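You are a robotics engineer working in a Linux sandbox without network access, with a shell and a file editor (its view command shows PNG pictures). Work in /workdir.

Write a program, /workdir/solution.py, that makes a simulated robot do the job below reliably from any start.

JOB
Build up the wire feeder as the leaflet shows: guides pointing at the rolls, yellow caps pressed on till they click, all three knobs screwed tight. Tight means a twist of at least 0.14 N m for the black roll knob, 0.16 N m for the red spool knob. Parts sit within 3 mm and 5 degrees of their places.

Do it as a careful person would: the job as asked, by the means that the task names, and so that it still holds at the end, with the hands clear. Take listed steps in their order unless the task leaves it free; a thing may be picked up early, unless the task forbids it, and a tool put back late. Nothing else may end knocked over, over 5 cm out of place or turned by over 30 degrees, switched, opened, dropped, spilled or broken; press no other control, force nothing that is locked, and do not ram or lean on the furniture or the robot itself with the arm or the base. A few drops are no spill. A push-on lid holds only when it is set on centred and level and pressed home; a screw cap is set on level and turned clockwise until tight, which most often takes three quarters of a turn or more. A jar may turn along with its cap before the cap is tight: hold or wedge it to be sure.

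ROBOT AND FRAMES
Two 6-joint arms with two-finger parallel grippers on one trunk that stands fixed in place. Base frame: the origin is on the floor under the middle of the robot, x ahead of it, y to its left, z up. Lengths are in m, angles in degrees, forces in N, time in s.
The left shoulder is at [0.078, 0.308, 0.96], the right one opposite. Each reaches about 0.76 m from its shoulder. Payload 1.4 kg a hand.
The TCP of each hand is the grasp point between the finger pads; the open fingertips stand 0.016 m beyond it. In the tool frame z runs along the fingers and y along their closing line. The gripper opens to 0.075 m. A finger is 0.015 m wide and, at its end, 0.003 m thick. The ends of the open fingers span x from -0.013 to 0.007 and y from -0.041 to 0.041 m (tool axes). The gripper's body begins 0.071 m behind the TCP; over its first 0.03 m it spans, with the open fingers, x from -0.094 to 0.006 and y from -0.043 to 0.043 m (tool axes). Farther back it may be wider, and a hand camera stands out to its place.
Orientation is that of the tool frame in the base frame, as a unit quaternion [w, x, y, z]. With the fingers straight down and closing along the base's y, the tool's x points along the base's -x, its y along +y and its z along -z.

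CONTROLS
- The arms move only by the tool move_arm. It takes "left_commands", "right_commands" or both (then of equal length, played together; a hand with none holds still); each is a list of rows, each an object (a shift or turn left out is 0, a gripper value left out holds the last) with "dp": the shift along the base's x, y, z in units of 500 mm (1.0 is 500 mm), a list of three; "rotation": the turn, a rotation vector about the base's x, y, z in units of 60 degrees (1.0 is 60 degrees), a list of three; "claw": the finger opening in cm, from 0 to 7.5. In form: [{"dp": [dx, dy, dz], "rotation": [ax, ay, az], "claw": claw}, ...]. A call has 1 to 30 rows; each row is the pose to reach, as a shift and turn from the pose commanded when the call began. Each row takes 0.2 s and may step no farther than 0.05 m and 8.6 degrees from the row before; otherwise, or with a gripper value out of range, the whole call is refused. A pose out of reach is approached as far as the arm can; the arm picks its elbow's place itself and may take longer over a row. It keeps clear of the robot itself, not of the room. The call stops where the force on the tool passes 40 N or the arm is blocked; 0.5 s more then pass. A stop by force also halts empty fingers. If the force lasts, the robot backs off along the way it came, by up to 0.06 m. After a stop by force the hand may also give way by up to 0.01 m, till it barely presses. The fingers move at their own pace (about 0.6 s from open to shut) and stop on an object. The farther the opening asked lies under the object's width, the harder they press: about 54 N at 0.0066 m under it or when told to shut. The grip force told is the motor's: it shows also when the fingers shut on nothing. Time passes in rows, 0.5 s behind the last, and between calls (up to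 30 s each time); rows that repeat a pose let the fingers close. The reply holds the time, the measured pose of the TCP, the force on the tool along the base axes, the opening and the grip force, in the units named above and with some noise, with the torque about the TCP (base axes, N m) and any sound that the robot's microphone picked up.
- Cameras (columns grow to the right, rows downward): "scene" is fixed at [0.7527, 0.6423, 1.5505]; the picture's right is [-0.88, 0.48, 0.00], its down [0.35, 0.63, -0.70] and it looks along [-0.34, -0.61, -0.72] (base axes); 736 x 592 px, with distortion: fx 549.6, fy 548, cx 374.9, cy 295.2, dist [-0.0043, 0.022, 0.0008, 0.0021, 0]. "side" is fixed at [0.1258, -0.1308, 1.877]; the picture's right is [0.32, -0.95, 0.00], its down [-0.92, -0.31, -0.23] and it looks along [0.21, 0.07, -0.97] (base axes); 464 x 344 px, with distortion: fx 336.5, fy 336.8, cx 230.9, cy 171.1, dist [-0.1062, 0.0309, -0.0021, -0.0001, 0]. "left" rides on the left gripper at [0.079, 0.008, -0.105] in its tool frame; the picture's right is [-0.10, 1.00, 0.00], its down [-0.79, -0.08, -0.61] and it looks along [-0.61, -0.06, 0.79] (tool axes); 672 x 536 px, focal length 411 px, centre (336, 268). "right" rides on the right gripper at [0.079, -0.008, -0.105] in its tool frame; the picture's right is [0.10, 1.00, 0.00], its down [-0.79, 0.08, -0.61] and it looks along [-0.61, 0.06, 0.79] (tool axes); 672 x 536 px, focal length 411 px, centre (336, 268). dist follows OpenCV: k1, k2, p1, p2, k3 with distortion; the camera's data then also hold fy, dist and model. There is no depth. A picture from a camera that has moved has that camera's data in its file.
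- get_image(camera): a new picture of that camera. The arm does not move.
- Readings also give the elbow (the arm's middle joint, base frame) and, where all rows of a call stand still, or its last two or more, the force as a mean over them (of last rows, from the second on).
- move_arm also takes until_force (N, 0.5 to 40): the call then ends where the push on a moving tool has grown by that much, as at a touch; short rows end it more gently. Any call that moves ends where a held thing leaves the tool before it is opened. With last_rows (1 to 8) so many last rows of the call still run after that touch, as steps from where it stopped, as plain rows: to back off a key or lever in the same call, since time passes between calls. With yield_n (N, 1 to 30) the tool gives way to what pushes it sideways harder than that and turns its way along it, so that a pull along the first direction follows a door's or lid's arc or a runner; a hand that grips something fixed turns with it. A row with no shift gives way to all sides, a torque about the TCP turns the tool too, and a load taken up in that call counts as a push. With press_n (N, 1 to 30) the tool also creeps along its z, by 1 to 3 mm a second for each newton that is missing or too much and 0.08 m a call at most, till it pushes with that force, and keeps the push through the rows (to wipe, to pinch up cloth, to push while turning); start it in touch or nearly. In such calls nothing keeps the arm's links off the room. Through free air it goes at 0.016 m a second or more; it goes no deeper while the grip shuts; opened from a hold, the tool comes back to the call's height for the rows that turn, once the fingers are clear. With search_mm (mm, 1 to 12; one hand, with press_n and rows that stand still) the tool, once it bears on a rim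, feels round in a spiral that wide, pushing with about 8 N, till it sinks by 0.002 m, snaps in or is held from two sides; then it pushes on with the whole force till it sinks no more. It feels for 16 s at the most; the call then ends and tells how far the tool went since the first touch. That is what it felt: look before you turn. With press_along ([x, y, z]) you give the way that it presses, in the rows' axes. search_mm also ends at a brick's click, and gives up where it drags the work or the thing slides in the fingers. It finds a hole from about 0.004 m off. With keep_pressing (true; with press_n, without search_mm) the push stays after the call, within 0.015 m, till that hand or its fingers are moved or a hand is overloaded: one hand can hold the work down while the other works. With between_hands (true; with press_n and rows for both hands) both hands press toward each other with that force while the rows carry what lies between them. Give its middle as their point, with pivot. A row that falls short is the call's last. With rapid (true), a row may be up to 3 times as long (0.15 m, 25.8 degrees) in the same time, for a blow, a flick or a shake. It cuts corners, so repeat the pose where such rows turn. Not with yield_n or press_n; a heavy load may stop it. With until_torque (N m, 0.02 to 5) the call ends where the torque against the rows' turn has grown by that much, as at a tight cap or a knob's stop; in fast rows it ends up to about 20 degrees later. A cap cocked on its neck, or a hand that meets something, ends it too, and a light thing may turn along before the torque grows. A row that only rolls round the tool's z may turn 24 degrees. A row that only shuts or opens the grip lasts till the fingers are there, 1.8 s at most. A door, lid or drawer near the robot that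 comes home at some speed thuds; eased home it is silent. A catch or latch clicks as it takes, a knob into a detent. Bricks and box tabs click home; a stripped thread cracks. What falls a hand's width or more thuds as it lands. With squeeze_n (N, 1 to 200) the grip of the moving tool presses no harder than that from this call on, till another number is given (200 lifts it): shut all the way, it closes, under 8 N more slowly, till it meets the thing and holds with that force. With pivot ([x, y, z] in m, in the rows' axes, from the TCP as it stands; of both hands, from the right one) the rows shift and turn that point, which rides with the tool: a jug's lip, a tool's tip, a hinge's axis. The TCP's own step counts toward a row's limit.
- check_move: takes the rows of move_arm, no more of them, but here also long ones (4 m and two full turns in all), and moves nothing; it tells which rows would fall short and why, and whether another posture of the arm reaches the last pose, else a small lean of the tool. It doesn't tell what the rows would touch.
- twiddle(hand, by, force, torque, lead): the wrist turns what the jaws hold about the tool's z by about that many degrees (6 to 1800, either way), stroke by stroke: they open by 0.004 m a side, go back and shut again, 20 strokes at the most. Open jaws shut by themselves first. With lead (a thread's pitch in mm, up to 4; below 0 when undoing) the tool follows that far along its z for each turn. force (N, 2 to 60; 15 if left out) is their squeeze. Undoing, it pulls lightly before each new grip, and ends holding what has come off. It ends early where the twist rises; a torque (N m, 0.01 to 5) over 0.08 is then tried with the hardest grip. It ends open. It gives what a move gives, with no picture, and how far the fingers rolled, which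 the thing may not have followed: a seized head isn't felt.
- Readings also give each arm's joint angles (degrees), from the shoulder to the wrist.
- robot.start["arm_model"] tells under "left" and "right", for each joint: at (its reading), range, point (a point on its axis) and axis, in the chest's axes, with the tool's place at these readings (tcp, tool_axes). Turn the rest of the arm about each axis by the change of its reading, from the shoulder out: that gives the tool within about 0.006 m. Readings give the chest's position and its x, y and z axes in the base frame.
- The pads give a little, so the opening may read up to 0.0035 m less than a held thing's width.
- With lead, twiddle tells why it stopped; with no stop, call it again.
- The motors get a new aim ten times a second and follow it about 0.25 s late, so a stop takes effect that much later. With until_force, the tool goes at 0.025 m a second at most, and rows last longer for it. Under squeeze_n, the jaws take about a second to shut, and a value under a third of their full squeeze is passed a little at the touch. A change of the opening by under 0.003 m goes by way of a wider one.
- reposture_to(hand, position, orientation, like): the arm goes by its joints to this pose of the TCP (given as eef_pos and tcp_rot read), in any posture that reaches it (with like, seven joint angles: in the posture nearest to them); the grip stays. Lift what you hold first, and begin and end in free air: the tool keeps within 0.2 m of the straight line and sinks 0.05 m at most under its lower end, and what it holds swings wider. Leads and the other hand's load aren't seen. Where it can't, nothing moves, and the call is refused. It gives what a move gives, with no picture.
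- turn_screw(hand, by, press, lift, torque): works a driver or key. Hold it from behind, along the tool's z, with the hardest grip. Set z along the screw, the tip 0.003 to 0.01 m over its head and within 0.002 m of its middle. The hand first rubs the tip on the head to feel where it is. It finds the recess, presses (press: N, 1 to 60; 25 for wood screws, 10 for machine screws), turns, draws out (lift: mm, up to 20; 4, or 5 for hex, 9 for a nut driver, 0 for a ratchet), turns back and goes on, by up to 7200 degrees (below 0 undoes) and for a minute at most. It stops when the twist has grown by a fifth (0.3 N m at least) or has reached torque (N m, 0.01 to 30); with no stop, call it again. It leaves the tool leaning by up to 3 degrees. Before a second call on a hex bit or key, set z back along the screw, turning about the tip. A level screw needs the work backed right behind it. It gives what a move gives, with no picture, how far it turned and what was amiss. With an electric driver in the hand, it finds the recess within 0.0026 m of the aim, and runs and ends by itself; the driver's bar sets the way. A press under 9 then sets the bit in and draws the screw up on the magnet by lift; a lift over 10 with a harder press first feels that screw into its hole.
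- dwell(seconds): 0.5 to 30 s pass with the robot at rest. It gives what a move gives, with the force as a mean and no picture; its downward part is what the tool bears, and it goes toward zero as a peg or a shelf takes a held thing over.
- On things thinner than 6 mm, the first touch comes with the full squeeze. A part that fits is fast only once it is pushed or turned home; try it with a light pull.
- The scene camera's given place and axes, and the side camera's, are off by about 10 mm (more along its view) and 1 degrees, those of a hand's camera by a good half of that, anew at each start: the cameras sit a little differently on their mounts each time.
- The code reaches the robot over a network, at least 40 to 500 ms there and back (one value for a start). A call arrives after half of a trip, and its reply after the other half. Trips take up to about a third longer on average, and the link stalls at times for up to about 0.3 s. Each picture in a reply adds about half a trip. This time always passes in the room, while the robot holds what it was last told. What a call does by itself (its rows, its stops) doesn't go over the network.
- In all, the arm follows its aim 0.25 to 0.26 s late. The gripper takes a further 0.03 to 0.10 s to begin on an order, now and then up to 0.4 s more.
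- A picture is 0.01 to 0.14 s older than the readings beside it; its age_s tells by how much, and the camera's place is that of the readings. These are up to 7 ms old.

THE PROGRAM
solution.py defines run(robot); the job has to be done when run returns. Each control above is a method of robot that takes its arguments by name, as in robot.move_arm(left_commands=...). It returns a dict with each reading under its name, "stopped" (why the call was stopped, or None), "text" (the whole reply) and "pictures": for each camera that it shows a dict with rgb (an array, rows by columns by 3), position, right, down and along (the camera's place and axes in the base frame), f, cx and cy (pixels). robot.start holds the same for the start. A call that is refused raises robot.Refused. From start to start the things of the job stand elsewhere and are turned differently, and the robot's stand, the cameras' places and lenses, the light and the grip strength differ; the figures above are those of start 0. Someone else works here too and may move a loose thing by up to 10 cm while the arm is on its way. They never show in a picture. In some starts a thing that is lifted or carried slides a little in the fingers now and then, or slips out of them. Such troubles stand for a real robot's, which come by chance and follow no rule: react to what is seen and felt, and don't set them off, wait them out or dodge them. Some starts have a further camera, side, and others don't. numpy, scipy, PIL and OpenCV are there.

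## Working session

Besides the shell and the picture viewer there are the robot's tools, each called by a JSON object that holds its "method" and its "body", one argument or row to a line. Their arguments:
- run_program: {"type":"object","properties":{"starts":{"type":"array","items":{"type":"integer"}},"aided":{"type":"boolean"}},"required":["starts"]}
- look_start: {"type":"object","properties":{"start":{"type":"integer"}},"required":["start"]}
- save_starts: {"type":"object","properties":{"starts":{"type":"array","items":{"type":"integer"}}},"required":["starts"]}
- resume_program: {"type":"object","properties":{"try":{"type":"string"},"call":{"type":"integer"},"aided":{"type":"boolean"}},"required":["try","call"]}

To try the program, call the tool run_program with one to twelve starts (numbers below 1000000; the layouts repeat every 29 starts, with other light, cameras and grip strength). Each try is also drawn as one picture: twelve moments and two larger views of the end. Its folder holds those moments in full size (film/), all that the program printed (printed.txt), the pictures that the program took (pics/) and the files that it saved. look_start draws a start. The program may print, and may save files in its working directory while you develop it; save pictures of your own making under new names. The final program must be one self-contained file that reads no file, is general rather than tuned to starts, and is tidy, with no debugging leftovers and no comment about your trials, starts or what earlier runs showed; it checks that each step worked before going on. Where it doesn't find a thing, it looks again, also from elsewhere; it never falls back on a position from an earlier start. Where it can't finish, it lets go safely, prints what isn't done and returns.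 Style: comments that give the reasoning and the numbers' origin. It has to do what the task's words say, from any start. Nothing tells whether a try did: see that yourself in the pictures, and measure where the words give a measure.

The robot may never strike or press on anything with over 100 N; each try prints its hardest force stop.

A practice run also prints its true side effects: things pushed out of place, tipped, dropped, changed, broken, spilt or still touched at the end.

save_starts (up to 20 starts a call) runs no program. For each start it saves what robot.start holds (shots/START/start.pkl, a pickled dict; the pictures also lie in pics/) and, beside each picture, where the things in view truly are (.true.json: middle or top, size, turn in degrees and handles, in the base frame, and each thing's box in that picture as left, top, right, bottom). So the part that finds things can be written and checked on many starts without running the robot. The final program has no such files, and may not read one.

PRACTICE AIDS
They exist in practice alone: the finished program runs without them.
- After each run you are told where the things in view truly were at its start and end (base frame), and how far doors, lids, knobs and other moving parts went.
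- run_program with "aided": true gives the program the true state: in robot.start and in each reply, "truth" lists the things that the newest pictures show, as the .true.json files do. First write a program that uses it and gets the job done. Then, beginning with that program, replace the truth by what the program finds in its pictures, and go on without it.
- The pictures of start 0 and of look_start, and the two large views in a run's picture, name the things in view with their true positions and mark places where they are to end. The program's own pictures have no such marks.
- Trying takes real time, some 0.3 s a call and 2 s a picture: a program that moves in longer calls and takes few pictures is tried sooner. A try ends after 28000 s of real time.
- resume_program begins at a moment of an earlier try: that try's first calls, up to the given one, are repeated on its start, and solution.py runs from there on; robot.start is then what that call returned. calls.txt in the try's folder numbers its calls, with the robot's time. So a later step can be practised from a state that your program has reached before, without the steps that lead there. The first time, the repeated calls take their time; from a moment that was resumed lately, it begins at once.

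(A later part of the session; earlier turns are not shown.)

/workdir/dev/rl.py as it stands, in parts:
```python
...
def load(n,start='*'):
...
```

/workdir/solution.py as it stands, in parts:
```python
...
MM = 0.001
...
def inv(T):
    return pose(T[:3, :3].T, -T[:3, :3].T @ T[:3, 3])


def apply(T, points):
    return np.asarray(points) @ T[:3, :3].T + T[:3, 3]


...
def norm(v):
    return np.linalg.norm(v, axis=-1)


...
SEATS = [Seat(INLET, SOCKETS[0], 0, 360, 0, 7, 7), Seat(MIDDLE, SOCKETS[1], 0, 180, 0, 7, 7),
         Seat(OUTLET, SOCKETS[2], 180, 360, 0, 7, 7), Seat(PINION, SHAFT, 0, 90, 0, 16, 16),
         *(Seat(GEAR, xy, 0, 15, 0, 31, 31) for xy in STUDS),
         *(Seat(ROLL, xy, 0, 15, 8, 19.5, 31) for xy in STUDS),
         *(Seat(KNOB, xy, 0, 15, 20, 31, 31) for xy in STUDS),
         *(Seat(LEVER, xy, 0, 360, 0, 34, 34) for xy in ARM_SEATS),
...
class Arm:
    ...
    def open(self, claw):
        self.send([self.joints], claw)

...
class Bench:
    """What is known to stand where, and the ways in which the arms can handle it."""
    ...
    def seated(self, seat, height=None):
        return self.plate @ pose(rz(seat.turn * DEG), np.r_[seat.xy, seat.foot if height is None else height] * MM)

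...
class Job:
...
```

```bash
cd /workdir; cat dev/harness.py; cat dev/build.py; ls dev; ls runs | tail -40
```

```text
import pickle as _pickle, time as _time, traceback as _tb, sys as _sys
LOG=[];G={};U=np.array([1e3]*3+[1/DEG]*3)
np.set_printoptions(precision=1,suppress=True,linewidth=220)
def note(tag,**kw): LOG.append(dict(kind='note',tag=tag,**kw))
class Logged:
    def __init__(s,r):
        s._r=r;s.start=r.start;s.Refused=r.Refused;s.n=s.pics=s.t=0;s.truth=r.start.get('truth');s._log('start',{},r.start)
    def _log(s,name,kw,o):
        d={k:v for k,v in o.items() if k!='pictures'};d['pictures']={c:{k:v for k,v in p.items() if k!='rgb'} for c,p in (o.get('pictures') or {}).items()}
        if not d['pictures']: d.pop('truth',None)
        LOG.append(dict(kind=name,kw=kw,o=d,n=s.n));s.t=o.get('t',s.t);s.pics+=name=='get_image'
        if o.get('stopped') or o.get('heard') or 'out of reach' in o.get('text',''): trace('!!',name,(o.get('stopped') or '')[:110],o.get('heard'),'OOR'*('out of reach' in o['text']))
    def __getattr__(s,name):
        def f(**kw):
            s.n+=1
            try: o=getattr(s._r,name)(**kw)
            except s.Refused as e: LOG.append(dict(kind=name,kw=kw,refused=str(e),n=s.n));trace('!! refused',name,str(e)[:150]);raise
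            s._log(name,kw,o);s.truth=o.get('truth') or s.truth;return o
        return f
def _true(kind,p):
    ts=[t for t in G['r'].truth or [] if t['name']==kind.name]
    return min(ts,key=lambda t:norm(np.array(t['centre'])-p)) if ts else None
def TRUEZ(kind,T): return _true(kind,T[:3,3])['foot_top_z'][0]
def _f(x):
    if isinstance(x,(float,np.floating)):return f'{x:.2f}'
    if isinstance(x,np.ndarray):return '['+' '.join(f'{v:.1f}' for v in x.ravel())+']'
    return str(x)
def trace(tag,*a):
    a=list(a);r=G.get('r')
    if tag=='seen': p=a[0];note('seen',part=p.kind.name,P=p.T,score=p.score);return
    if tag=='stock': a=[len(a[0].loose)]+[(k.name,n) for k in KINDS if (n:=sum(p.kind is k for p in a[0].loose)-sum(s.kind is k for s in SEATS))]
    if tag=='turned': t=_true(a[0].kind,G['job'].bench.seated(a[0])[:3,3]);a[0]=t and f"z{(t['foot_top_z'][0]-.782)*1e3:.0f} y{t['yaw']:.0f} t{t['tilt']}"
    if tag=='done': t=_true(a[0].kind,G['job'].bench.seated(a[0])[:3,3]);a=[a[0].kind.name,t and (t['centre'],t['yaw'],t['tilt'])]
    if a and isinstance(a[0],Arm):
        arm,T=a[:2];P=arm.part;Rb=rz(-arm.bearing(T[:3,3]));tl=Rb@P[:3,2];e=np.r_[Rb@(P[:3,3]-T[:3,3]),tl[:2],wrap(yaw_of(P)-yaw_of(T))]*U;t=_true(arm.load,P[:3,3]);o=arm.reply
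        note('where',what=tag,part=arm.load.name,e=e,t=t,P=P,H=arm.held,rest=a[2:],T=T)
        a=[e,'F',np.array(o[arm.side+'_wrist_force']),'tz',o[arm.side+'_torque'][2],'lead',(arm.command-arm.q)/DEG,t and f"true z{(t['foot_top_z'][0]-.782)*1e3:.0f} y{t['yaw']:.0f} t{t['tilt']}"]+a[2:]
    print(f'{r.t:.0f}s c{r.n} p{r.pics-1}' if r else '',tag,*map(_f,a),file=G['out'],flush=True)
_send=Arm.send
def _s(self,commands,claw=None,**o):
    r=_send(self,commands,claw,**o);note('sent',side=self.side,q=self.q,cmd=self.command,tool=self.tool);return r
Arm.send=_s
_look=Arm.look
def _l(self,*a,**k):
    p=_look(self,*a,**k);b=G['job'].bench
    note('look',side=self.side,q=self.q,cmd=self.command,T=p.T,mount=self.mount,opening=self.opening,plate=self.calibration.plate,load=self.load and self.load.name,held=self.held,leaflet=b.leaflet,fitted=len(b.fitted));return p
Arm.look=_l
_init=Job.__init__
def _i(self,robot): G['job']=self;_init(self,robot)
Job.__init__=_i
_run=run
class _Tee:
    def write(s,x): _sys.__dict__['_so'].write(x);G['out'].write(x)
    def flush(s):pass
def run(robot):
    G['out']=open('out.txt','w');_sys._so=_sys.stdout;_sys.stdout=_Tee();t=_time.time();r=G['r']=Logged(robot)
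    try:_run(r)
    except Exception:print(_tb.format_exc()[-700:])
    finally:
        _pickle.dump(LOG,open('log.pkl','wb'));print('fitted',len(G['job'].bench.fitted),'real',round(_time.time()-t),'cpu',round(_time.process_time()));_sys.stdout=_sys._so;G['out'].close()
import glob,sys,re
src=''.join(open(f).read() for f in sorted(glob.glob('/workdir/src/p*.py')))
clean=re.sub(r'^ *trace\(.*\n','',src,flags=re.M)
open('/workdir/dev/sol.py','w').write(clean)
if sys.argv[1:]==['final']: open('/workdir/solution.py','w').write(clean)
elif len(sys.argv)>1: open('/workdir/solution.py','w').write(src+''.join('\n'+open(f).read() for f in sys.argv[1:]))
D.pkl
LF.pkl
PL.pkl
X0.pkl
__pycache__
ar.py
ba0.pkl
ba0.py
ba1.pkl
ba1.py
ba2.pkl
ba2.py
bias.py
build.py
calls.py
cc.py
dims.py
dist.py
e1.py
e2.py
e3.py
e4.py
e5.py
e6.py
e7.py
e_common.py
ed.py
edge0.py
fing.py
fing2.py
fr.py
fr2.py
fr3.py
fs.pkl
fs.py
g1.pkl
g1.py
g2.py
g3.py
g4.py
geo.py
harness.py
k2.pkl
kfit.py
kfit2.py
kfit3.py
kin0.py
last.py
logs.py
lu.py
mont.py
o1.txt
o2.txt
op.py
parts0.py
parts1.pkl
parts1.py
pics.py
pk.py
plantest.py
plates.pkl
plot.py
raw.py
rl.py
sol.py
sol_old.py
solution_028.py
src_v1
src_v2
src_v3
src_v4
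src_v5
src_v6
src_v7
sync.py
t.py
t2.py
t3.py
t4.py
t5.py
t6.py
tg.py
tp.py
tq.py
truth.py
views.py
views15.pkl
wb.pkl
wb.py
wb2.py
wb3.py
wb4.py
wb5.py
026_start3
026_start5
026_start8
026_start97
027_start1003
027_start2003
027_start2005
027_start2021
027_start2023
027_start2024
027_start2029
027_start34
027_start39
027_start40
027_start53
027_start97
028_start119257
028_start162809
028_start190282
028_start258619
028_start431514
028_start446074
028_start538689
028_start625506
028_start648563
028_start735168
028_start8159
028_start823861
029_start160643
029_start200202
029_start228861
029_start324743
029_start451058
029_start66786
029_start718863
029_start813266
029_start814347
029_start91834
029_start957517
029_start965775
```

```bash
cd /workdir; sed -n 272,292p src/p7_job.py; cat dev/last.py; cat dev/e7.py; for s in 324743 91834 228861 160643 965775 451058; do echo == $s; cat runs/029_start$s/printed.txt; done; cd dev; python last.py 029
```

```text
        trace("on plate", *(np.r_[part.score * 100, part.middle / MM, tilt_of(part.T) / DEG].round() for part in parts if part.score > 0.55))
        return [part for part in parts if part.score > 0.55 and bench.part_room(part, shift(z=4 * MM) @ part.T) > -MM]

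    def inspect_guides(self):
        """The guides stand loose in their sockets: one that is seen knocked askew has to be fitted again."""
        bench, doubtful = self.bench, []
        for arm, pic in self.views_of(apply(bench.seated(SEATS[1]), MIDDLE.middle), 1):
            doubtful = [seat for seat in bench.fitted
                        if seat.kind in GUIDES and not self.is_placed(self.on_seat(arm, pic, seat), seat)]
        for seat in doubtful:
            bench.fitted.remove(seat)
            bench.loose = [part for part in bench.loose if part.kind is not seat.kind]
            self.last_seen = bench.seated(seat)[:3, 3]
            try:
                self.search(seat)
            finally:
                if not any(part.kind is seat.kind for part in bench.loose):
                    bench.fitted.append(seat)

    def check_load(self, arm):
        """Measures how the part sits in the hand and, where the plate shows, where the hand is."""
import glob,cv2,sys,numpy as np
from mont import mont
ims=[]
for d in sorted(glob.glob(f'/workdir/runs/{sys.argv[1]}_*')):
    f=max(glob.glob(d+'/pics/*.png'),key=lambda f:int(f.split('/')[-1].split('_')[0]));im=cv2.imread(f)[:380].copy()
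    cv2.putText(im,d.split('start')[1],(4,26),0,.9,(0,255,255),2);ims.append(im)
mont(ims,'/workdir/v/p.png',3,0.85)
_LAY={0: [0.393, -0.484], 1: [0.566, -0.518], 2: [0.52, -0.366], 3: [0.597, -0.363], 4: [0.481, -0.227], 5: [0.652, -0.179], 6: [0.534, -0.101], 7: [0.411, -0.428], 8: [0.564, -0.281], 9: [0.566, -0.457], 10: [0.655, 0.213], 11: [0.334, -0.034], 12: [0.601, -0.477], 13: [0.36, -0.297], 14: [0.417, -0.125], 15: [0.369, -0.046], 16: [0.369, -0.214], 17: [0.493, -0.314], 18: [0.564, -0.527], 19: [0.394, -0.25], 20: [0.436, -0.357], 21: [0.593, -0.241], 22: [0.576, -0.173], 23: [0.429, -0.401], 24: [0.423, -0.321], 25: [0.443, -0.44], 26: [0.564, -0.352], 27: [0.391, -0.418], 28: [0.448, 0.163]}
def _layout(r):
    p=[t for t in r.start['truth'] if t['name']=='brass pinion']
    return min(_LAY,key=lambda i:norm(np.array(_LAY[i])-p[0]['centre'][:2])) if p else -1
_lu=Job.line_up;_bd=Job.build;_dropped=set()
def line_up(self,arm,seat,goal):
    if G.get('drop') and seat not in _dropped:
        _dropped.add(seat);b=self.bench;rg=G['drop']
        for _ in range(500):
            T=goal.copy();T[:3,3]=apply(b.plate,(rg.uniform(-.15,.15),rg.uniform(-.06,.06),.002));H=shift(z=rg.uniform(.02,.05))@T@inv(arm.held)
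            if b.part_room(Sighting(1,seat.kind,shift(z=.012)@T,0),shift(z=.012)@T)>.009 and b.part_room(Sighting(1,seat.kind,T,0),T)>0.001 and b.effort(arm,H,arm.opening)<5: break
        self.travel(arm,arm.towards(H));arm.open(arm.opening+.01);arm.go(shift(z=.04)@arm.tool);arm.shut();arm.look();t=_true(seat.kind,T[:3,3]);print('DROP',seat.kind.name,t and (t['centre'],t['tilt']));self.check_grip(arm)
    return _lu(self,arm,seat,goal)
def build(self):
    n=_layout(self.robot)
    if n not in _DROP: return _bd(self)
    G['drop']=np.random.default_rng(n)
    for i in _DROP[n]:
        if self.fit(SEATS[i]): self.bench.fitted.append(SEATS[i])
        else: print('FAILED',SEATS[i].kind.name)
Job.line_up=line_up;Job.build=build
_DROP={1:(0,3,4,6),3:(1,4,10,12),5:(4,6,2,0),8:(4,6,10,8)}
== 324743
Not done: brass outlet guide
== 91834
grey drive gear: the part is not found within reach
The wire feeder is built up.
== 228861
blue wire spool: the part is not found within reach
The wire feeder is built up.
== 160643
red pressure arm: the part has left the fingers
blue wire spool: the part is not found within reach
The wire feeder is built up.
== 965775
grey drive gear: the part is not found within reach
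The wire feeder is built up.
== 451058
steel feed roll: the part is not found within reach
The wire feeder is built up.
```

View /workdir/v/p.png

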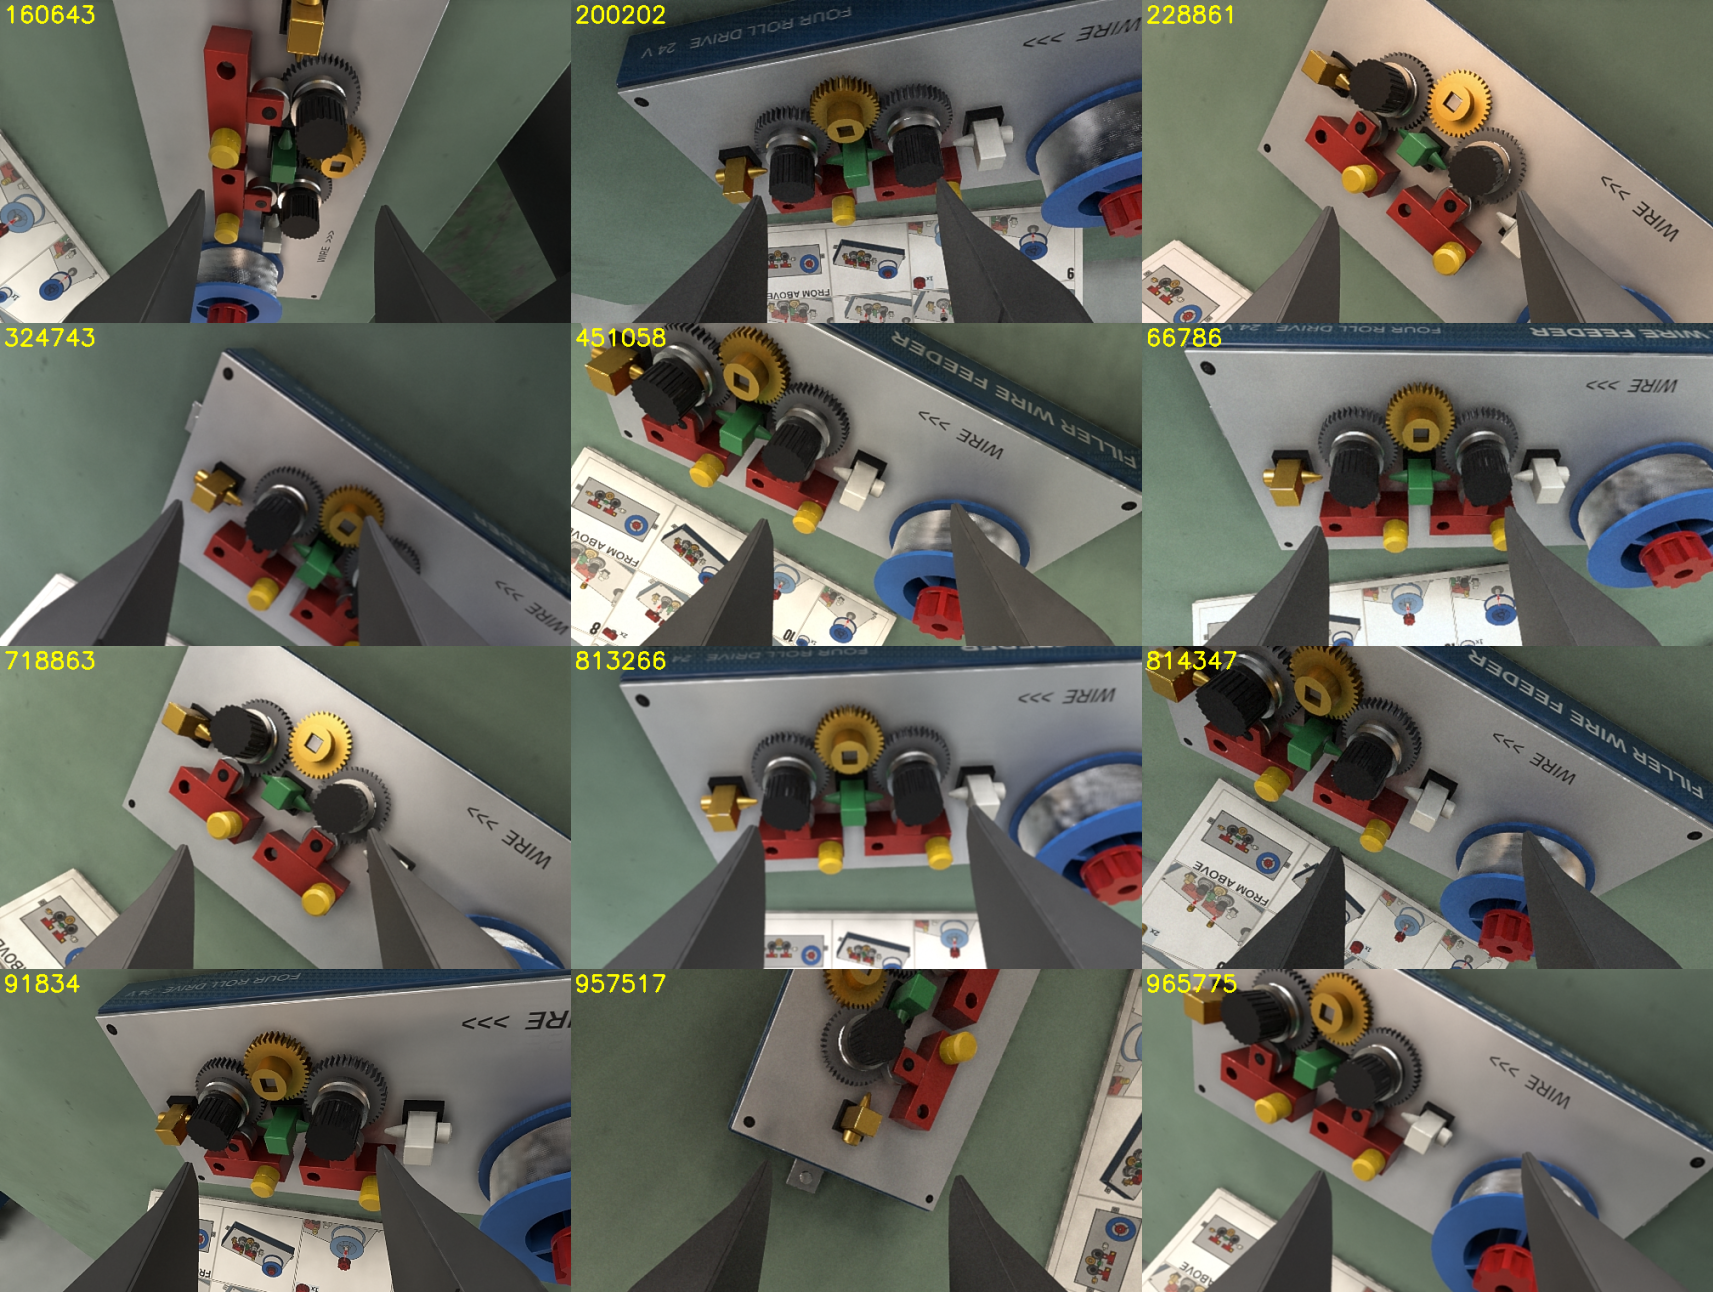

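```bash
cd /workdir; cp solution.py dev/solution_029.py; cp -r src dev/src_v8; cd dev; python build.py harness.py; grep -n "def look" -A22 ../src/p5_arm.py; grep -n "def learn_camera" -A25 ../src/p5_arm.py; cat pics.py; cat t5.py; cat ../src/p2_shapes.py
```

```text
310:    def look(self):
311-        """A picture from this hand's camera, with the camera's true pose."""
312-        pic = Picture(self.robot.get_image(camera=self.side)["pictures"][self.side], self.balance)
313-        pic.T = self.tool @ self.mount
314-        pic.in_front = [(finger_shape(self.opening), inv(self.mount))]
315-        return pic
316-
317-    def learn_camera(self, pic):
318-        """Learns the camera's colour cast and, from the outline of the open fingers, how it sits on the hand."""
319-        self.balance, fingers = pic.balance, finger_shape(self.opening)
320-        offsets = np.array([(0, 0, 0), *itertools.product((-5, 0, 5), (-5, 5), (-8, 8))]) * MM
321-        fits = [Fit(pic, fingers, shift(*offset) @ inv(self.mount), spread(6, 6, 0.15, 0.15), (10, 6, 4, 2))
322-                for offset in offsets]
323-        best = max(fits, key=lambda fit: fit.score)
324-        fit = Fit(pic, fingers, best.view, spread(4, 4, 0.5, 0.5), (2, 1.5, 1, 0.7))
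325-        trace("fingers", self.side, fit.score)
326-        if fit.score > 0.6:
327-            self.mount = inv(fit.view)
328-
329-    def sight_plate(self, pic):
330-        """Adds a view of the plate to the calibration; False if it is not seen."""
331-        guess = inv(pic.T) @ self.calibration.plate
332-        fit = Fit(pic, PLATE, guess, spread(5, 5, 1, 1), (6, 3, 1.5, 0.8))
317:    def learn_camera(self, pic):
318-        """Learns the camera's colour cast and, from the outline of the open fingers, how it sits on the hand."""
319-        self.balance, fingers = pic.balance, finger_shape(self.opening)
320-        offsets = np.array([(0, 0, 0), *itertools.product((-5, 0, 5), (-5, 5), (-8, 8))]) * MM
321-        fits = [Fit(pic, fingers, shift(*offset) @ inv(self.mount), spread(6, 6, 0.15, 0.15), (10, 6, 4, 2))
322-                for offset in offsets]
323-        best = max(fits, key=lambda fit: fit.score)
324-        fit = Fit(pic, fingers, best.view, spread(4, 4, 0.5, 0.5), (2, 1.5, 1, 0.7))
325-        trace("fingers", self.side, fit.score)
326-        if fit.score > 0.6:
327-            self.mount = inv(fit.view)
328-
329-    def sight_plate(self, pic):
330-        """Adds a view of the plate to the calibration; False if it is not seen."""
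331-        guess = inv(pic.T) @ self.calibration.plate
332-        fit = Fit(pic, PLATE, guess, spread(5, 5, 1, 1), (6, 3, 1.5, 0.8))
333-        if fit.score < 0.7:
334-            fit = find_plate(pic, self.calibration.plate[2, 3])
335-        if fit is None or fit.score < 0.6:
336-            return False
337-        fit = Fit(pic, PLATE, fit.view, spread(5, 5, 2, 2), (2, 1.2, 0.8, 0.7))
338-        self.calibration.add(self.side, self.q, self.pull, self.mount @ fit.view, fit.information)
339-        pic.T = self.calibration.plate @ inv(fit.view)
340-        return True
341-
342-    def viewpoints(self, target, distances):
from rl import *
from mont import mont
import sys
n=int(sys.argv[1]);ims=[]
K={k.name:k for k in KINDS};load=lru_cache(None)(load)
for a in sys.argv[2:]:
    if ':' in a: st,a=a.split(':')
    k=int(a);L,P=load(n,st);e=P[k];p=getpic(e)
    im=draw(p,[(K[x['part']].shape,inv(p.T)@x['P']) for x in e['notes'] if x['tag']=='seen'],z=1,gamma=.85);cv2.putText(im,f'{st}:{k}',(4,26),0,.9,(0,255,255),2);ims.append(im)
mont(ims,'/workdir/v/p.png',min(3,len(ims)),0.75 if len(ims)>2 else 1)
from rl import *
import sys
K={k.name:k for k in KINDS}
def test(e,held):
    pic=getpic(e);kind=K[e['load']];mount=e['mount']
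    def matched(poses,radius,doubt):
        fit=match_part(pic,kind,[inv(mount)@T for T in poses],radius,doubt);fit.fill=filling(pic,kind,fit.view)
        fit.score*=min(1,fit.fill/kind.filled)**2 if kind is not SPOOL else 1;return fit
    fit=matched([held],2*MM,spread(1.5,1.5,.7,2))
    sw=[[shift(*p)@pose(ry(a*DEG))@shift(*-p)@held for a in range(f,f+30,6)] for p in (np.array([0,0,9*MM]),apply(held,kind.middle)) for f in range(-102,102,30)]
    ws=[matched(p,10*MM,spread(5,5,4,4)) for p in sw]
    return fit,ws,mount
def desc(f,mount,ref,kind):
    T=mount@f.view;return f"{f.score:.2f}({norm(apply(T,kind.middle)-apply(ref,kind.middle))/MM:.1f}mm {np.arccos(min(1,T[:3,2]@ref[:3,2]))/DEG:.0f}d)"
if __name__=='__main__':
  name=sys.argv[2];rg=np.random.default_rng(0)
  for d in sorted(glob.glob(f'/workdir/runs/{sys.argv[1]}_*')):
    st=d.split('start')[1];L,P=load(int(sys.argv[1]),st);last=None
    for k,e in enumerate(P):
        if e.get('load')==name and P[k-1].get('load')!=name:
            kind=K[name];f,ws,m=test(e,e['held']);w=max(ws,key=lambda f:f.score);ref=m@f.view;s=f"{st}:{k} {desc(f,m,e['held'],kind)} wide {desc(w,m,ref,kind)}"
            for X in (shift(*ry(rg.uniform(-.6,.6))@(0,0,.005)),shift(0,0,.009)@pose(ry(rg.choice((-1,1))*15*DEG))@shift(0,0,-.007)):
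                f,ws,m=test(e,X@ref);w=max(ws,key=lambda f:f.score);s+=f" | {desc(f,m,ref,kind)} wide {desc(w,m,ref,kind)}"
            print(s,flush=True)


# ----------------------------------------------------------------------- shapes

def ring(r, z, x=0, y=0, n=32):
    """Polygon whose mean radius is r."""
    a = np.arange(n) * 2 * np.pi / n
    r *= 1 + (np.pi / n) ** 2 / 3
    return np.c_[x + r * np.cos(a), y + r * np.sin(a), np.full(n, z)]


def rect(x0, x1, y0, y1, z):
    return np.array([[x0, y0, z], [x1, y0, z], [x1, y1, z], [x0, y1, z]], float)


def toothed(n, root, tip, root_half, tip_half, z):
    tooth = np.array([[root, -root_half, z], [tip, -tip_half, z],
                      [tip, tip_half, z], [root, root_half, z]])
    return np.vstack([tooth @ rz(k * 2 * np.pi / n).T for k in range(n)])


class Shape:
    """Convex solids (given in mm) with points sampled along their edges."""

    def __init__(self, spacing=1.0):
        self.spacing, self.rows, self.solids = spacing, [], []

    def _edge(self, a, b, normal1, normal2, sharp, owner, spacing=None):
        n = max(1, round(norm(b - a) / (spacing or self.spacing)))
        points = a + (np.arange(n)[:, None] + 0.5) / n * (b - a)
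        rest = np.r_[unit(b - a), normal1, normal2, sharp, owner]
        self.rows.append(np.c_[points * MM, np.tile(rest, (n, 1))])

    def solid(self, low, high, edges=True, creases=True, foot=True):
        """Solid between two polygons. Without creases only its outline shows."""
        n, owner = len(low), len(self.solids)
        low2, high2 = np.roll(low, -1, 0), np.roll(high, -1, 0)
        walls = unit(np.cross(low2 - low + high2 - high, high - low))
        up = unit(np.cross(high[1] - high[0], high[2] - high[1]))
        normals, corners = np.vstack([walls, up, -up]), np.vstack([low, high]) * MM
        self.solids.append((normals, (corners @ normals.T).max(0), corners))
        for i in range(n if edges else 0):
            self._edge(high[i], high2[i], walls[i], up, creases, owner)
            self._edge(low[i], high[i], walls[i], walls[i - 1], creases and n < 9, owner)
            if foot:
                self._edge(low[i], low2[i], walls[i], -up, creases, owner)
        return self

    def cylinder(self, r, z0, z1, x=0, y=0, n=32, **how):
        return self.solid(ring(r, z0, x, y, n), ring(r, z1, x, y, n), **how)

    def box(self, x0, x1, y0, y1, z0, z1, **how):
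        return self.solid(rect(x0, x1, y0, y1, z0), rect(x0, x1, y0, y1, z1), **how)

    def nose(self, r0, r1, x0, x1, z):
        """A cone or cylinder that lies along x."""
        R = ry(np.sign(x1 - x0) * np.pi / 2)
        return self.solid(ring(r0, 0, n=16) @ R.T + (x0, 0, z), ring(r1, 0, n=16) @ R.T + (x1, 0, z))

    def line(self, points, normal=(0, 0, 1), spacing=None):
        """An edge on a face, seen from the side to which `normal` points."""
            self._edge(a, b, normal, normal, True, -1, spacing)
        return self

    def loop(self, points, **how):
        return self.line(np.vstack([points, points[:1]]), **how)

    def done(self):
        rows = np.vstack(self.rows)
        self.points, self.along = rows[:, :3], rows[:, 3:6]
        self.normal1, self.normal2 = rows[:, 6:9], rows[:, 9:12]
        self.sharp, self.owner = rows[:, 12] > 0, rows[:, 13]
        self.corners = np.vstack([corners for _, _, corners in self.solids])
        return self

    def hides(self, eye, points, grow, owner=-1):
        """Which of the points lie behind one of the solids, grown by `grow`."""
        hidden = np.zeros(len(points), bool)
        distance, rays = norm(points - eye), unit(points - eye)
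        for k, (normals, offsets, corners) in enumerate(self.solids):
            middle = corners.mean(0)
            radius = norm(corners - middle).max() + 2 * abs(grow)
            near = norm(middle - eye) ** 2 - (rays @ (middle - eye)) ** 2 < radius ** 2
            i = np.flatnonzero(near & ~hidden & (owner != k))
            if len(i):
                slope = rays[i] @ normals.T + 1e-12
                t = (offsets + grow - normals @ eye) / slope
                enter, leave = np.where(slope < 0, t, 0).max(1), np.where(slope > 0, t, 9).min(1)
                hidden[i] = enter < np.minimum(leave, distance[i] - 0.2 * MM)
        return hidden

    def visible(self, eye):
        """Indices of the edge points that show from `eye`: outlines and creases."""
        sight = eye - self.points
        front1, front2 = (sight * self.normal1).sum(1) > 0, (sight * self.normal2).sum(1) > 0
        i = np.flatnonzero((front1 != front2) | (front1 & self.sharp))
        return i[~self.hides(eye, self.points[i], -0.05 * MM, self.owner[i])]

    def distance(self, points, limit=0.03):
        """Lower bound on each point's distance from the shape, up to `limit`; negative inside."""
        result = np.full(len(points), limit)
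        for normals, offsets, corners in self.solids:
            near = ((points > corners.min(0) - limit) & (points < corners.max(0) + limit)).all(1)
            if near.any():
                result[near] = np.minimum(result[near], (points[near] @ normals.T - offsets).max(1))
        return result
```

{"method": "run_program", "body": {
  "starts": [324743,813266],
  "aided": true
}}

```text
start 324743: the program ran to its end; ended at 2213 s after 992 calls; force stops 0; side effects: none; picture: runs/030_start324743/film.png
truly, at the start (base frame, m): white inlet guide middle [0.325, 0.215, 0.756], turned 60.0 degrees; green middle guide middle [0.367, 0.272, 0.756], turned 44.0 degrees; brass outlet guide middle [0.314, -0.27, 0.756], turned 32.0 degrees; brass pinion middle [0.566, -0.518, 0.75], turned -15.0 degrees; grey drive gear middle [0.299, 0.003, 0.75], turned 144.0 degrees; steel feed roll middle [0.382, 0.178, 0.746], turned -23.0 degrees; red pressure arm middle [0.478, 0.193, 0.752], turned 93.0 degrees; grey drive gear middle [0.505, -0.329, 0.75], turned 172.0 degrees; steel feed roll middle [0.385, -0.354, 0.746], turned 122.0 degrees; red pressure arm middle [0.316, -0.373, 0.752], turned 73.0 degrees; blue wire spool middle [0.447, 0.413, 0.762], turned 11.0 degrees; black roll knob middle [0.548, 0.26, 0.751], turned 171.0 degrees; yellow pivot cap middle [0.35, 0.369, 0.748], turned 123.0 degrees; black roll knob middle [0.448, -0.515, 0.751], turned 5.0 degrees; yellow pivot cap middle [0.418, -0.409, 0.748], turned -97.0 degrees; red spool knob middle [0.61, -0.374, 0.75], turned -143.0 degrees
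truly, at the end (base frame, m): white inlet guide middle [0.439, -0.029, 0.798], turned -90.0 degrees; green middle guide middle [0.439, -0.105, 0.798], turned -89.0 degrees; brass outlet guide middle [0.438, -0.18, 0.798], turned -90.0 degrees; brass pinion middle [0.405, -0.105, 0.792], turned 0.0 degrees; grey drive gear middle [0.423, -0.069, 0.792], turned 168.0 degrees; steel feed roll middle [0.423, -0.141, 0.796], turned -52.0 degrees; red pressure arm middle [0.46, -0.14, 0.794], turned -90.0 degrees; grey drive gear middle [0.423, -0.141, 0.792], turned -127.0 degrees; steel feed roll middle [0.423, -0.069, 0.796], turned 137.0 degrees; red pressure arm middle [0.46, -0.069, 0.794], turned -90.0 degrees; blue wire spool middle [0.471, 0.058, 0.807], turned -45.0 degrees; black roll knob middle [0.423, -0.141, 0.813], turned 126.0 degrees; yellow pivot cap middle [0.472, -0.121, 0.816], turned 94.0 degrees; black roll knob middle [0.423, -0.069, 0.813], turned 80.0 degrees; yellow pivot cap middle [0.472, -0.049, 0.816], turned -51.0 degrees; red spool knob middle [0.471, 0.058, 0.84], turned -75.0 degrees
grey drive gear: the part is not found within reach
The wire feeder is built up.
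fitted 16 real 2459 cpu 138

start 813266: the program ran to its end; ended at 1945 s after 958 calls; force stops 0; side effects: none; picture: runs/030_start813266/film.png
truly, at the start (base frame, m): white inlet guide middle [0.37, 0.376, 0.756], turned -95.0 degrees; green middle guide middle [0.337, 0.428, 0.756], turned 45.0 degrees; brass outlet guide middle [0.355, -0.044, 0.756], turned -107.0 degrees; brass pinion middle [0.394, -0.25, 0.75], turned -163.0 degrees; grey drive gear middle [0.361, 0.52, 0.75], turned 57.0 degrees; steel feed roll middle [0.439, 0.411, 0.746], turned -101.0 degrees; red pressure arm middle [0.653, 0.276, 0.752], turned -91.0 degrees; grey drive gear middle [0.439, -0.158, 0.75], turned -68.0 degrees; steel feed roll middle [0.538, -0.14, 0.746], turned 54.0 degrees; red pressure arm middle [0.641, -0.124, 0.752], turned -144.0 degrees; blue wire spool middle [0.708, 0.451, 0.762], turned -85.0 degrees; black roll knob middle [0.513, 0.444, 0.751], turned -105.0 degrees; yellow pivot cap middle [0.455, 0.561, 0.748], turned 19.0 degrees; black roll knob middle [0.506, -0.21, 0.751], turned -151.0 degrees; yellow pivot cap middle [0.533, -0.316, 0.748], turned 108.0 degrees; red spool knob middle [0.626, -0.209, 0.75], turned 150.0 degrees
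truly, at the end (base frame, m): white inlet guide middle [0.488, 0.121, 0.798], turned -90.0 degrees; green middle guide middle [0.488, 0.045, 0.798], turned 90.0 degrees; brass outlet guide middle [0.489, -0.031, 0.798], turned -90.0 degrees; brass pinion middle [0.455, 0.045, 0.792], turned -180.0 degrees; grey drive gear middle [0.473, 0.081, 0.792], turned -35.0 degrees; steel feed roll middle [0.473, 0.081, 0.796], turned -113.0 degrees; red pressure arm middle [0.511, 0.081, 0.794], turned -90.0 degrees; grey drive gear middle [0.473, 0.009, 0.792], turned -28.0 degrees; steel feed roll middle [0.473, 0.009, 0.796], turned 71.0 degrees; red pressure arm middle [0.51, 0.009, 0.794], turned -90.0 degrees; blue wire spool middle [0.521, 0.208, 0.807], turned -120.0 degrees; black roll knob middle [0.473, 0.081, 0.813], turned -134.0 degrees; yellow pivot cap middle [0.522, 0.101, 0.816], turned -42.0 degrees; black roll knob middle [0.473, 0.009, 0.813], turned -122.0 degrees; yellow pivot cap middle [0.522, 0.029, 0.816], turned 136.0 degrees; red spool knob middle [0.521, 0.208, 0.84], turned -120.0 degrees
The wire feeder is built up.
fitted 16 real 2177 cpu 131
```

```bash
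cd /workdir; cat dev/rl.py; for d in runs/030_*; do echo == $d; grep -E "on seat|on plate|Not done|built up|: the " $d/out.txt | cut -c1-170; done
```

```text
import pickle,glob,cv2,numpy as np,os
from sol import *
np.set_printoptions(precision=2,suppress=True,linewidth=220)
U=np.array([1e3]*3+[1/DEG]*3)
def rdir(n,start='*'): return glob.glob(f'/workdir/runs/{int(n):03d}_start{start}')[0]
def load(n,start='*'):
    d=rdir(n,start);L=pickle.load(open(d+'/log.pkl','rb'))
    fs=sorted([f for f in glob.glob(d+'/pics/*.png') if not f.split('/')[-1].startswith('000_')],key=lambda f:int(f.split('/')[-1].split('_')[0]))
    P=[]
    for i,e in enumerate(L):
        if e['kind']=='get_image':
            e['file']=fs[len(P)];P.append(e);e['i']=i
            if L[i+1].get('tag')=='look': e.update({k:v for k,v in L[i+1].items() if k not in('kind','tag')})
            e['notes']=[]
            for x in L[i+2:]:
                if x['kind']!='note':break
                e['notes'].append(x)
    return L,P
@lru_cache(None)
def _bal(f): return white_balance(cv2.GaussianBlur(cv2.imread(f)[:,:,::-1].astype(np.float32),(0,0),.7))
def bal(f): return _bal(os.path.dirname(f)+'/000_'+f.split('_')[-1])
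def getpic(e):
    d=dict(list(e['o']['pictures'].values())[0]);d['rgb']=cv2.imread(e['file'])[:,:,::-1];p=Picture(d,bal(e['file']));p.T0=p.T
    if 'T' in e: p.T=e['T'];p.in_front=[(finger_shape(e['opening']),inv(e['mount']))]
    return p
def draw(pic,items,box=None,z=2,gamma=0.75):
    x0,y0,x1,y1=box or (0,0,pic.rgb.shape[1],pic.rgb.shape[0])
    im=cv2.warpAffine((255*(pic.rgb[:,:,::-1]/255.)**gamma).astype(np.uint8),np.array([[z,0,-x0*z],[0,z,-y0*z]],float),(int((x1-x0)*z),int((y1-y0)*z)),flags=cv2.INTER_CUBIC)
    for sh,T in items:
        for p in (edge_points(pic,sh,T)[1]-[x0,y0])*z: cv2.circle(im,tuple(np.round(p).astype(int).tolist()),1 if z>2.5 else 0,(255,0,255),-1)
    return im
def crop(pic,sh,T,size=300,pad=6,items=None,text=None):
    uv=pic.pixels(apply(T,np.vstack([s[2] for s in sh.solids])));c=(uv.max(0)+uv.min(0))/2;r=np.ptp(uv,axis=0).max()/2+pad
    im=cv2.resize(draw(pic,[(sh,T)] if items is None else items,(c[0]-r,c[1]-r,c[0]+r,c[1]+r),size/(2*r)),(size,size))
    if text: cv2.putText(im,text,(3,14),0,.45,(0,255,255),1)
    return im
== runs/030_start324743
305s c154 p33 on seat white inlet guide 0.78 230 [-0.3 0.3 0.6 1.0 0.9 -0.2]
352s c175 p36 on seat green middle guide 0.74 236 [-0.1 0.4 -0.3 0.3 0.6 0.6]
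406s c199 p39 on seat brass outlet guide 0.70 188 [0.9 0.3 1.3 -1.0 0.6 -0.6]
457s c223 p44 on seat brass pinion 0.73 303 [0.3 -0.7 0.5 -0.1 -0.0 2.0]
502s c242 p47 on seat grey drive gear 0.56 294 [1.4 0.0 2.9 0.2 -0.8 0.7]
511s c247 p48 on seat grey drive gear 0.56 307 [0.5 -0.6 1.1 0.4 0.4 -2.0]
519s c251 p49 on seat grey drive gear 0.63 296 [-0.1 -0.3 0.6 0.7 0.1 1.6]
562s c271 p52 on seat grey drive gear 0.57 324 [1.2 -0.9 2.8 -1.0 -0.6 0.2]
571s c276 p53 on seat grey drive gear 0.55 307 [0.6 -0.5 1.2 -0.6 0.3 -0.7]
578s c280 p54 on seat grey drive gear 0.57 307 [1.1 -0.0 2.0 -0.4 -0.6 -0.0]
599s c288 p55 on seat grey drive gear 0.69 294 [-0.9 -0.4 2.7 0.1 -0.3 0.6]
grey drive gear: the part is not found within reach
646s c310 p59 on seat grey drive gear 0.59 324 [0.6 -0.5 1.4 -1.2 -0.2 -2.2]
690s c330 p62 on seat steel feed roll 0.62 184 [0.2 0.2 0.2 -0.1 -0.1 1.2]
745s c355 p66 on seat steel feed roll 0.83 183 [0.5 -0.2 0.3 0.6 0.5 -0.9]
754s c360 p67 on seat white inlet guide 0.60 90 [-0.0 0.1 4.6 -0.3 -0.4 -176.9]
754s c360 p67 on seat green middle guide 0.62 249 [0.1 0.1 -0.0 -0.6 -0.5 1.0]
754s c360 p67 on seat brass outlet guide 0.58 213 [-0.2 0.3 0.4 -1.2 0.6 -0.2]
762s c364 p68 on seat white inlet guide 0.70 251 [0.6 -0.5 3.7 1.1 1.0 0.7]
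770s c368 p69 on seat white inlet guide 0.69 239 [0.0 0.0 -0.8 0.1 0.4 1.7]
822s c390 p73 on seat black roll knob 0.71 136 [0.0 -0.0 7.4 -0.1 0.0 -0.2]
1114s c517 p75 on seat black roll knob 0.75 136 [0.2 0.1 0.9 -0.1 -0.2 1.1]
1173s c543 p79 on seat black roll knob 0.79 138 [-0.7 0.1 8.8 -0.0 0.4 0.1]
1458s c663 p81 on seat black roll knob 0.63 136 [0.2 -0.0 1.0 -0.3 -0.3 0.0]
1465s c667 p82 on seat green middle guide 0.66 245 [0.4 0.5 1.4 0.3 0.4 0.8]
1465s c667 p82 on seat brass outlet guide 0.89 114 [-0.2 -0.1 4.1 0.1 0.2 -0.6]
1465s c667 p82 on seat white inlet guide 0.59 234 [0.4 0.2 -0.4 1.3 0.4 0.2]
1472s c671 p83 on seat brass outlet guide 0.66 213 [0.2 0.2 1.6 -1.8 -0.0 0.7]
1534s c698 p89 on seat red pressure arm 0.82 476 [0.0 -0.2 -0.6 -0.0 0.3 -0.3]
1649s c746 p95 on seat red pressure arm 0.84 472 [-0.3 0.6 -0.8 0.5 -0.1 0.2]
1695s c768 p98 on seat yellow pivot cap 0.91 147 [0.4 -0.5 1.1 -0.5 -0.3 0.4]
1744s c790 p101 on seat yellow pivot cap 0.86 138 [-0.5 -0.1 0.7 -0.6 0.7 0.5]
1764s c799 p102 on seat green middle guide 0.70 248 [-0.0 0.2 0.9 1.2 0.4 1.6]
1764s c799 p102 on seat white inlet guide 0.79 202 [0.2 0.1 -0.2 0.2 0.6 1.6]
1764s c799 p102 on seat brass outlet guide 0.55 244 [-0.3 -0.3 -0.8 -1.6 1.1 -0.2]
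1771s c803 p103 on seat brass outlet guide 0.56 249 [0.0 -0.1 -0.4 -1.0 0.7 -1.3]
1778s c807 p104 on seat brass outlet guide 0.58 248 [0.2 0.3 0.2 -1.1 0.3 -0.1]
1831s c829 p107 on seat blue wire spool 0.88 776 [0.1 -1.2 -0.8 0.2 -0.0 44.8]
1902s c860 p112 on seat red spool knob 0.75 332 [0.1 -0.6 9.4 -0.4 -0.2 0.7]
2188s c982 p114 on seat red spool knob 0.86 329 [0.9 -0.4 1.8 -0.3 0.4 14.7]
2205s c989 p115 on seat green middle guide 0.72 249 [-0.1 0.3 0.4 1.1 0.2 1.3]
2205s c989 p115 on seat white inlet guide 0.79 207 [0.0 0.1 -0.6 0.4 0.4 1.7]
2205s c989 p115 on seat brass outlet guide 0.58 198 [0.4 0.3 1.0 -1.7 0.6 -1.0]
The wire feeder is built up.
== runs/030_start813266
262s c151 p33 on seat white inlet guide 0.73 207 [-0.3 -0.2 -0.0 -0.3 0.1 -0.5]
299s c170 p36 on seat green middle guide 0.78 227 [0.0 -0.1 -0.1 1.1 -0.1 0.3]
350s c196 p40 on seat brass outlet guide 0.72 270 [0.0 0.1 0.7 -1.3 0.3 -0.8]
400s c220 p44 on seat brass pinion 0.72 305 [0.0 -0.9 0.7 0.1 -0.0 1.8]
450s c243 p47 on seat grey drive gear 0.63 324 [-1.3 -0.8 2.1 0.4 -0.9 -1.8]
506s c271 p52 on seat grey drive gear 0.60 310 [1.0 -0.5 1.5 -0.1 1.0 -1.7]
557s c296 p55 on seat steel feed roll 0.81 184 [-0.0 -0.1 0.1 0.0 -0.2 0.7]
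607s c320 p58 on seat steel feed roll 0.81 182 [0.2 -0.2 0.0 0.9 0.7 0.5]
614s c325 p59 on seat white inlet guide 0.67 242 [-0.2 -0.3 -0.1 -0.2 0.2 1.0]
614s c325 p59 on seat green middle guide 0.69 248 [-0.1 0.1 -0.6 -0.4 0.0 0.8]
614s c325 p59 on seat brass outlet guide 0.67 257 [0.0 -0.0 -0.1 0.2 0.3 -0.2]
667s c350 p63 on seat black roll knob 0.66 136 [-0.3 -0.2 8.3 0.3 0.1 0.3]
918s c462 p65 on seat black roll knob 0.64 136 [0.1 -0.2 0.8 -0.0 0.3 1.1]
970s c487 p69 on seat black roll knob 0.82 136 [-0.2 -0.5 8.5 0.0 -0.1 -1.2]
1244s c611 p71 on seat black roll knob 0.65 138 [0.2 -0.3 0.9 0.1 0.0 0.9]
1251s c615 p72 on seat white inlet guide 0.68 241 [-0.0 -0.6 3.3 1.8 0.3 0.0]
1251s c615 p72 on seat green middle guide 0.68 247 [0.1 -0.2 0.1 0.9 0.1 0.1]
1251s c615 p72 on seat brass outlet guide 0.72 204 [0.0 -0.3 -0.4 -0.6 0.1 -1.5]
1256s c619 p73 on seat white inlet guide 0.63 247 [-0.1 0.2 -1.1 0.2 0.1 -1.1]
1303s c646 p79 on seat red pressure arm 0.67 296 [0.4 1.2 -0.4 0.1 0.0 0.3]
1354s c673 p84 on seat red pressure arm 0.84 477 [0.2 0.1 0.3 0.1 0.3 0.1]
1401s c697 p87 on seat yellow pivot cap 0.88 142 [0.2 -0.4 0.6 -0.8 0.6 -1.4]
1444s c720 p90 on seat yellow pivot cap 0.86 140 [0.5 -0.1 0.5 -0.6 -0.4 -0.6]
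1450s c724 p91 on seat green middle guide 0.75 218 [0.2 -0.3 -0.1 0.0 -0.2 1.3]
1450s c724 p91 on seat brass outlet guide 0.69 257 [0.0 0.0 0.1 -0.1 0.1 -0.3]
1450s c724 p91 on seat white inlet guide 0.74 172 [-0.2 -0.3 0.1 -0.3 0.0 0.7]
1554s c771 p98 on seat blue wire spool 0.85 563 [0.4 0.4 -0.2 -0.2 0.1 89.8]
1662s c818 p105 on seat red spool knob 0.82 330 [-0.5 -0.6 10.1 -0.3 0.6 0.3]
1931s c951 p107 on seat red spool knob 0.82 329 [-1.1 -0.8 2.1 -0.3 -0.4 14.9]
1937s c955 p108 on seat green middle guide 0.76 259 [0.2 -0.6 0.9 1.1 -0.2 0.2]
1937s c955 p108 on seat brass outlet guide 0.68 226 [0.3 -0.2 0.2 -1.0 0.3 -0.6]
1937s c955 p108 on seat white inlet guide 0.66 226 [-0.2 -0.3 -0.1 -0.5 0.1 0.2]
The wire feeder is built up.
```

```bash
cd /workdir/dev; cp solution_029.py ../solution.py; ls -d ../runs/02[3-7]_* | tr '\n' ' '; cat > s1.py <<'E'
# dataset of (picture, seat, truth) for the seat check
from rl import *
import sys
class FakeArm: load=None;correction=np.eye(4)
class Cal: pass
def mkjob(e,fitted):
    j=Job.__new__(Job);c=Cal();c.plate=e['plate'];j.bench=Bench(c);j.bench.leaflet=e['leaflet'];j.bench.fitted=[SEATS[i] for i in fitted];return j
BELOW={6:4,7:5,8:6,9:7,12:10,13:11,15:14}
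if __name__=='__main__':
  out=[]
  for d in sorted(glob.glob('/workdir/runs/027_*')+glob.glob('/workdir/runs/030_*')+glob.glob('/workdir/runs/025_*')+glob.glob('/workdir/runs/024_*')):
    if not os.path.exists(d+'/log.pkl') or not glob.glob(d+'/pics/*.png'): continue
    n,st=int(d.split('/')[-1][:3]),d.split('start')[1];L,P=load(n,st)
    if not L[0]['o'].get('truth'): continue
    plate=P[-1]['plate'];cnt=0
    for k,e in enumerate(P):
        if 'T' not in e or e['load'] or norm((e['plate']-plate).ravel())>1e-9: continue
        j=mkjob(e,range(e['fitted']));b=j.bench;tr=e['o'].get('truth') or [];state={}
        for i,s in enumerate(SEATS):
            home=b.seated(s);ts=[t for t in tr if t['name']==s.kind.name and norm(np.array(t['centre'])[:2]-home[:2,3])<.03]
            state[i]=(ts[0]['foot_top_z'][0]-.782-s.foot*MM,ts[0]['tilt']) if ts else (0,0) if i<e['fitted'] else None
        fitted=[i for i in state if state[i]]
        for i,s in enumerate(SEATS):
            if (i in BELOW and not state[BELOW[i]]) or any(state[a] for a,c in BELOW.items() if c==i): continue
            p=apply(inv(e['T'])@b.seated(s),s.kind.middle)
            if p[2]<.05 or norm(p)>.42 or abs(p[0]/p[2])>.65 or not -.55<p[1]/p[2]<.25: continue
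            out.append(dict(n=n,st=st,k=k,i=i,state=state[i],fitted=fitted,dist=norm(p),cur=i==e['fitted']));cnt+=1
    print(d,len(P),cnt)
  pickle.dump(out,open('seats.pkl','wb'))
  from collections import Counter
  for k,v in sorted(Counter((SEATS[o['i']].kind.name,bool(o['state'])) for o in out).items()):print(k,v)
E
python s1.py
```

```text
../runs/023_start116 ../runs/023_start35 ../runs/023_start36 ../runs/023_start37 ../runs/023_start38 ../runs/023_start40 ../runs/023_start41 ../runs/023_start43 ../runs/023_start44 ../runs/023_start53 ../runs/023_start63 ../runs/023_start68 ../runs/025_start10 ../runs/025_start1001 ../runs/025_start1002 ../runs/025_start1003 ../runs/025_start1012 ../runs/025_start1013 ../runs/025_start37 ../runs/025_start40 ../runs/025_start44 ../runs/025_start53 ../runs/025_start82 ../runs/025_start97 ../runs/026_start1 ../runs/026_start1012 ../runs/026_start18 ../runs/026_start25 ../runs/026_start3 ../runs/026_start5 ../runs/026_start8 ../runs/026_start97 ../runs/027_start1003 ../runs/027_start2003 ../runs/027_start2005 ../runs/027_start2021 ../runs/027_start2023 ../runs/027_start2024 ../runs/027_start2029 ../runs/027_start34 ../runs/027_start39 ../runs/027_start40 ../runs/027_start53 ../runs/027_start97 /workdir/runs/025_start10 119 236
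/workdir/runs/025_start1001 114 205
/workdir/runs/025_start1002 112 229
/workdir/runs/025_start1003 122 251
/workdir/runs/025_start1012 116 225
/workdir/runs/025_start1013 121 249
/workdir/runs/025_start37 102 210
/workdir/runs/025_start40 106 251
/workdir/runs/025_start44 111 200
/workdir/runs/025_start53 127 205
/workdir/runs/025_start82 122 206
/workdir/runs/025_start97 143 226
/workdir/runs/027_start1003 125 248
/workdir/runs/027_start2003 113 218
/workdir/runs/027_start2005 117 227
/workdir/runs/027_start2021 116 237
/workdir/runs/027_start2023 114 211
/workdir/runs/027_start2024 121 238
/workdir/runs/027_start2029 109 230
/workdir/runs/027_start34 109 216
/workdir/runs/027_start39 116 228
/workdir/runs/027_start40 106 241
/workdir/runs/027_start53 129 230
/workdir/runs/027_start97 120 224
/workdir/runs/030_start324743 116 297
/workdir/runs/030_start813266 109 221
('black roll knob', False) 185
('black roll knob', True) 647
('blue wire spool', False) 242
('blue wire spool', True) 33
('brass outlet guide', False) 59
('brass outlet guide', True) 421
('brass pinion', False) 105
('brass pinion', True) 535
('green middle guide', False) 65
('green middle guide', True) 649
('grey drive gear', False) 313
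('grey drive gear', True) 155
('red pressure arm', False) 1008
('red pressure arm', True) 97
('red spool knob', False) 32
('red spool knob', True) 90
('steel feed roll', False) 155
('steel feed roll', True) 176
('white inlet guide', False) 37
('white inlet guide', True) 564
('yellow pivot cap', False) 98
('yellow pivot cap', True) 293
```

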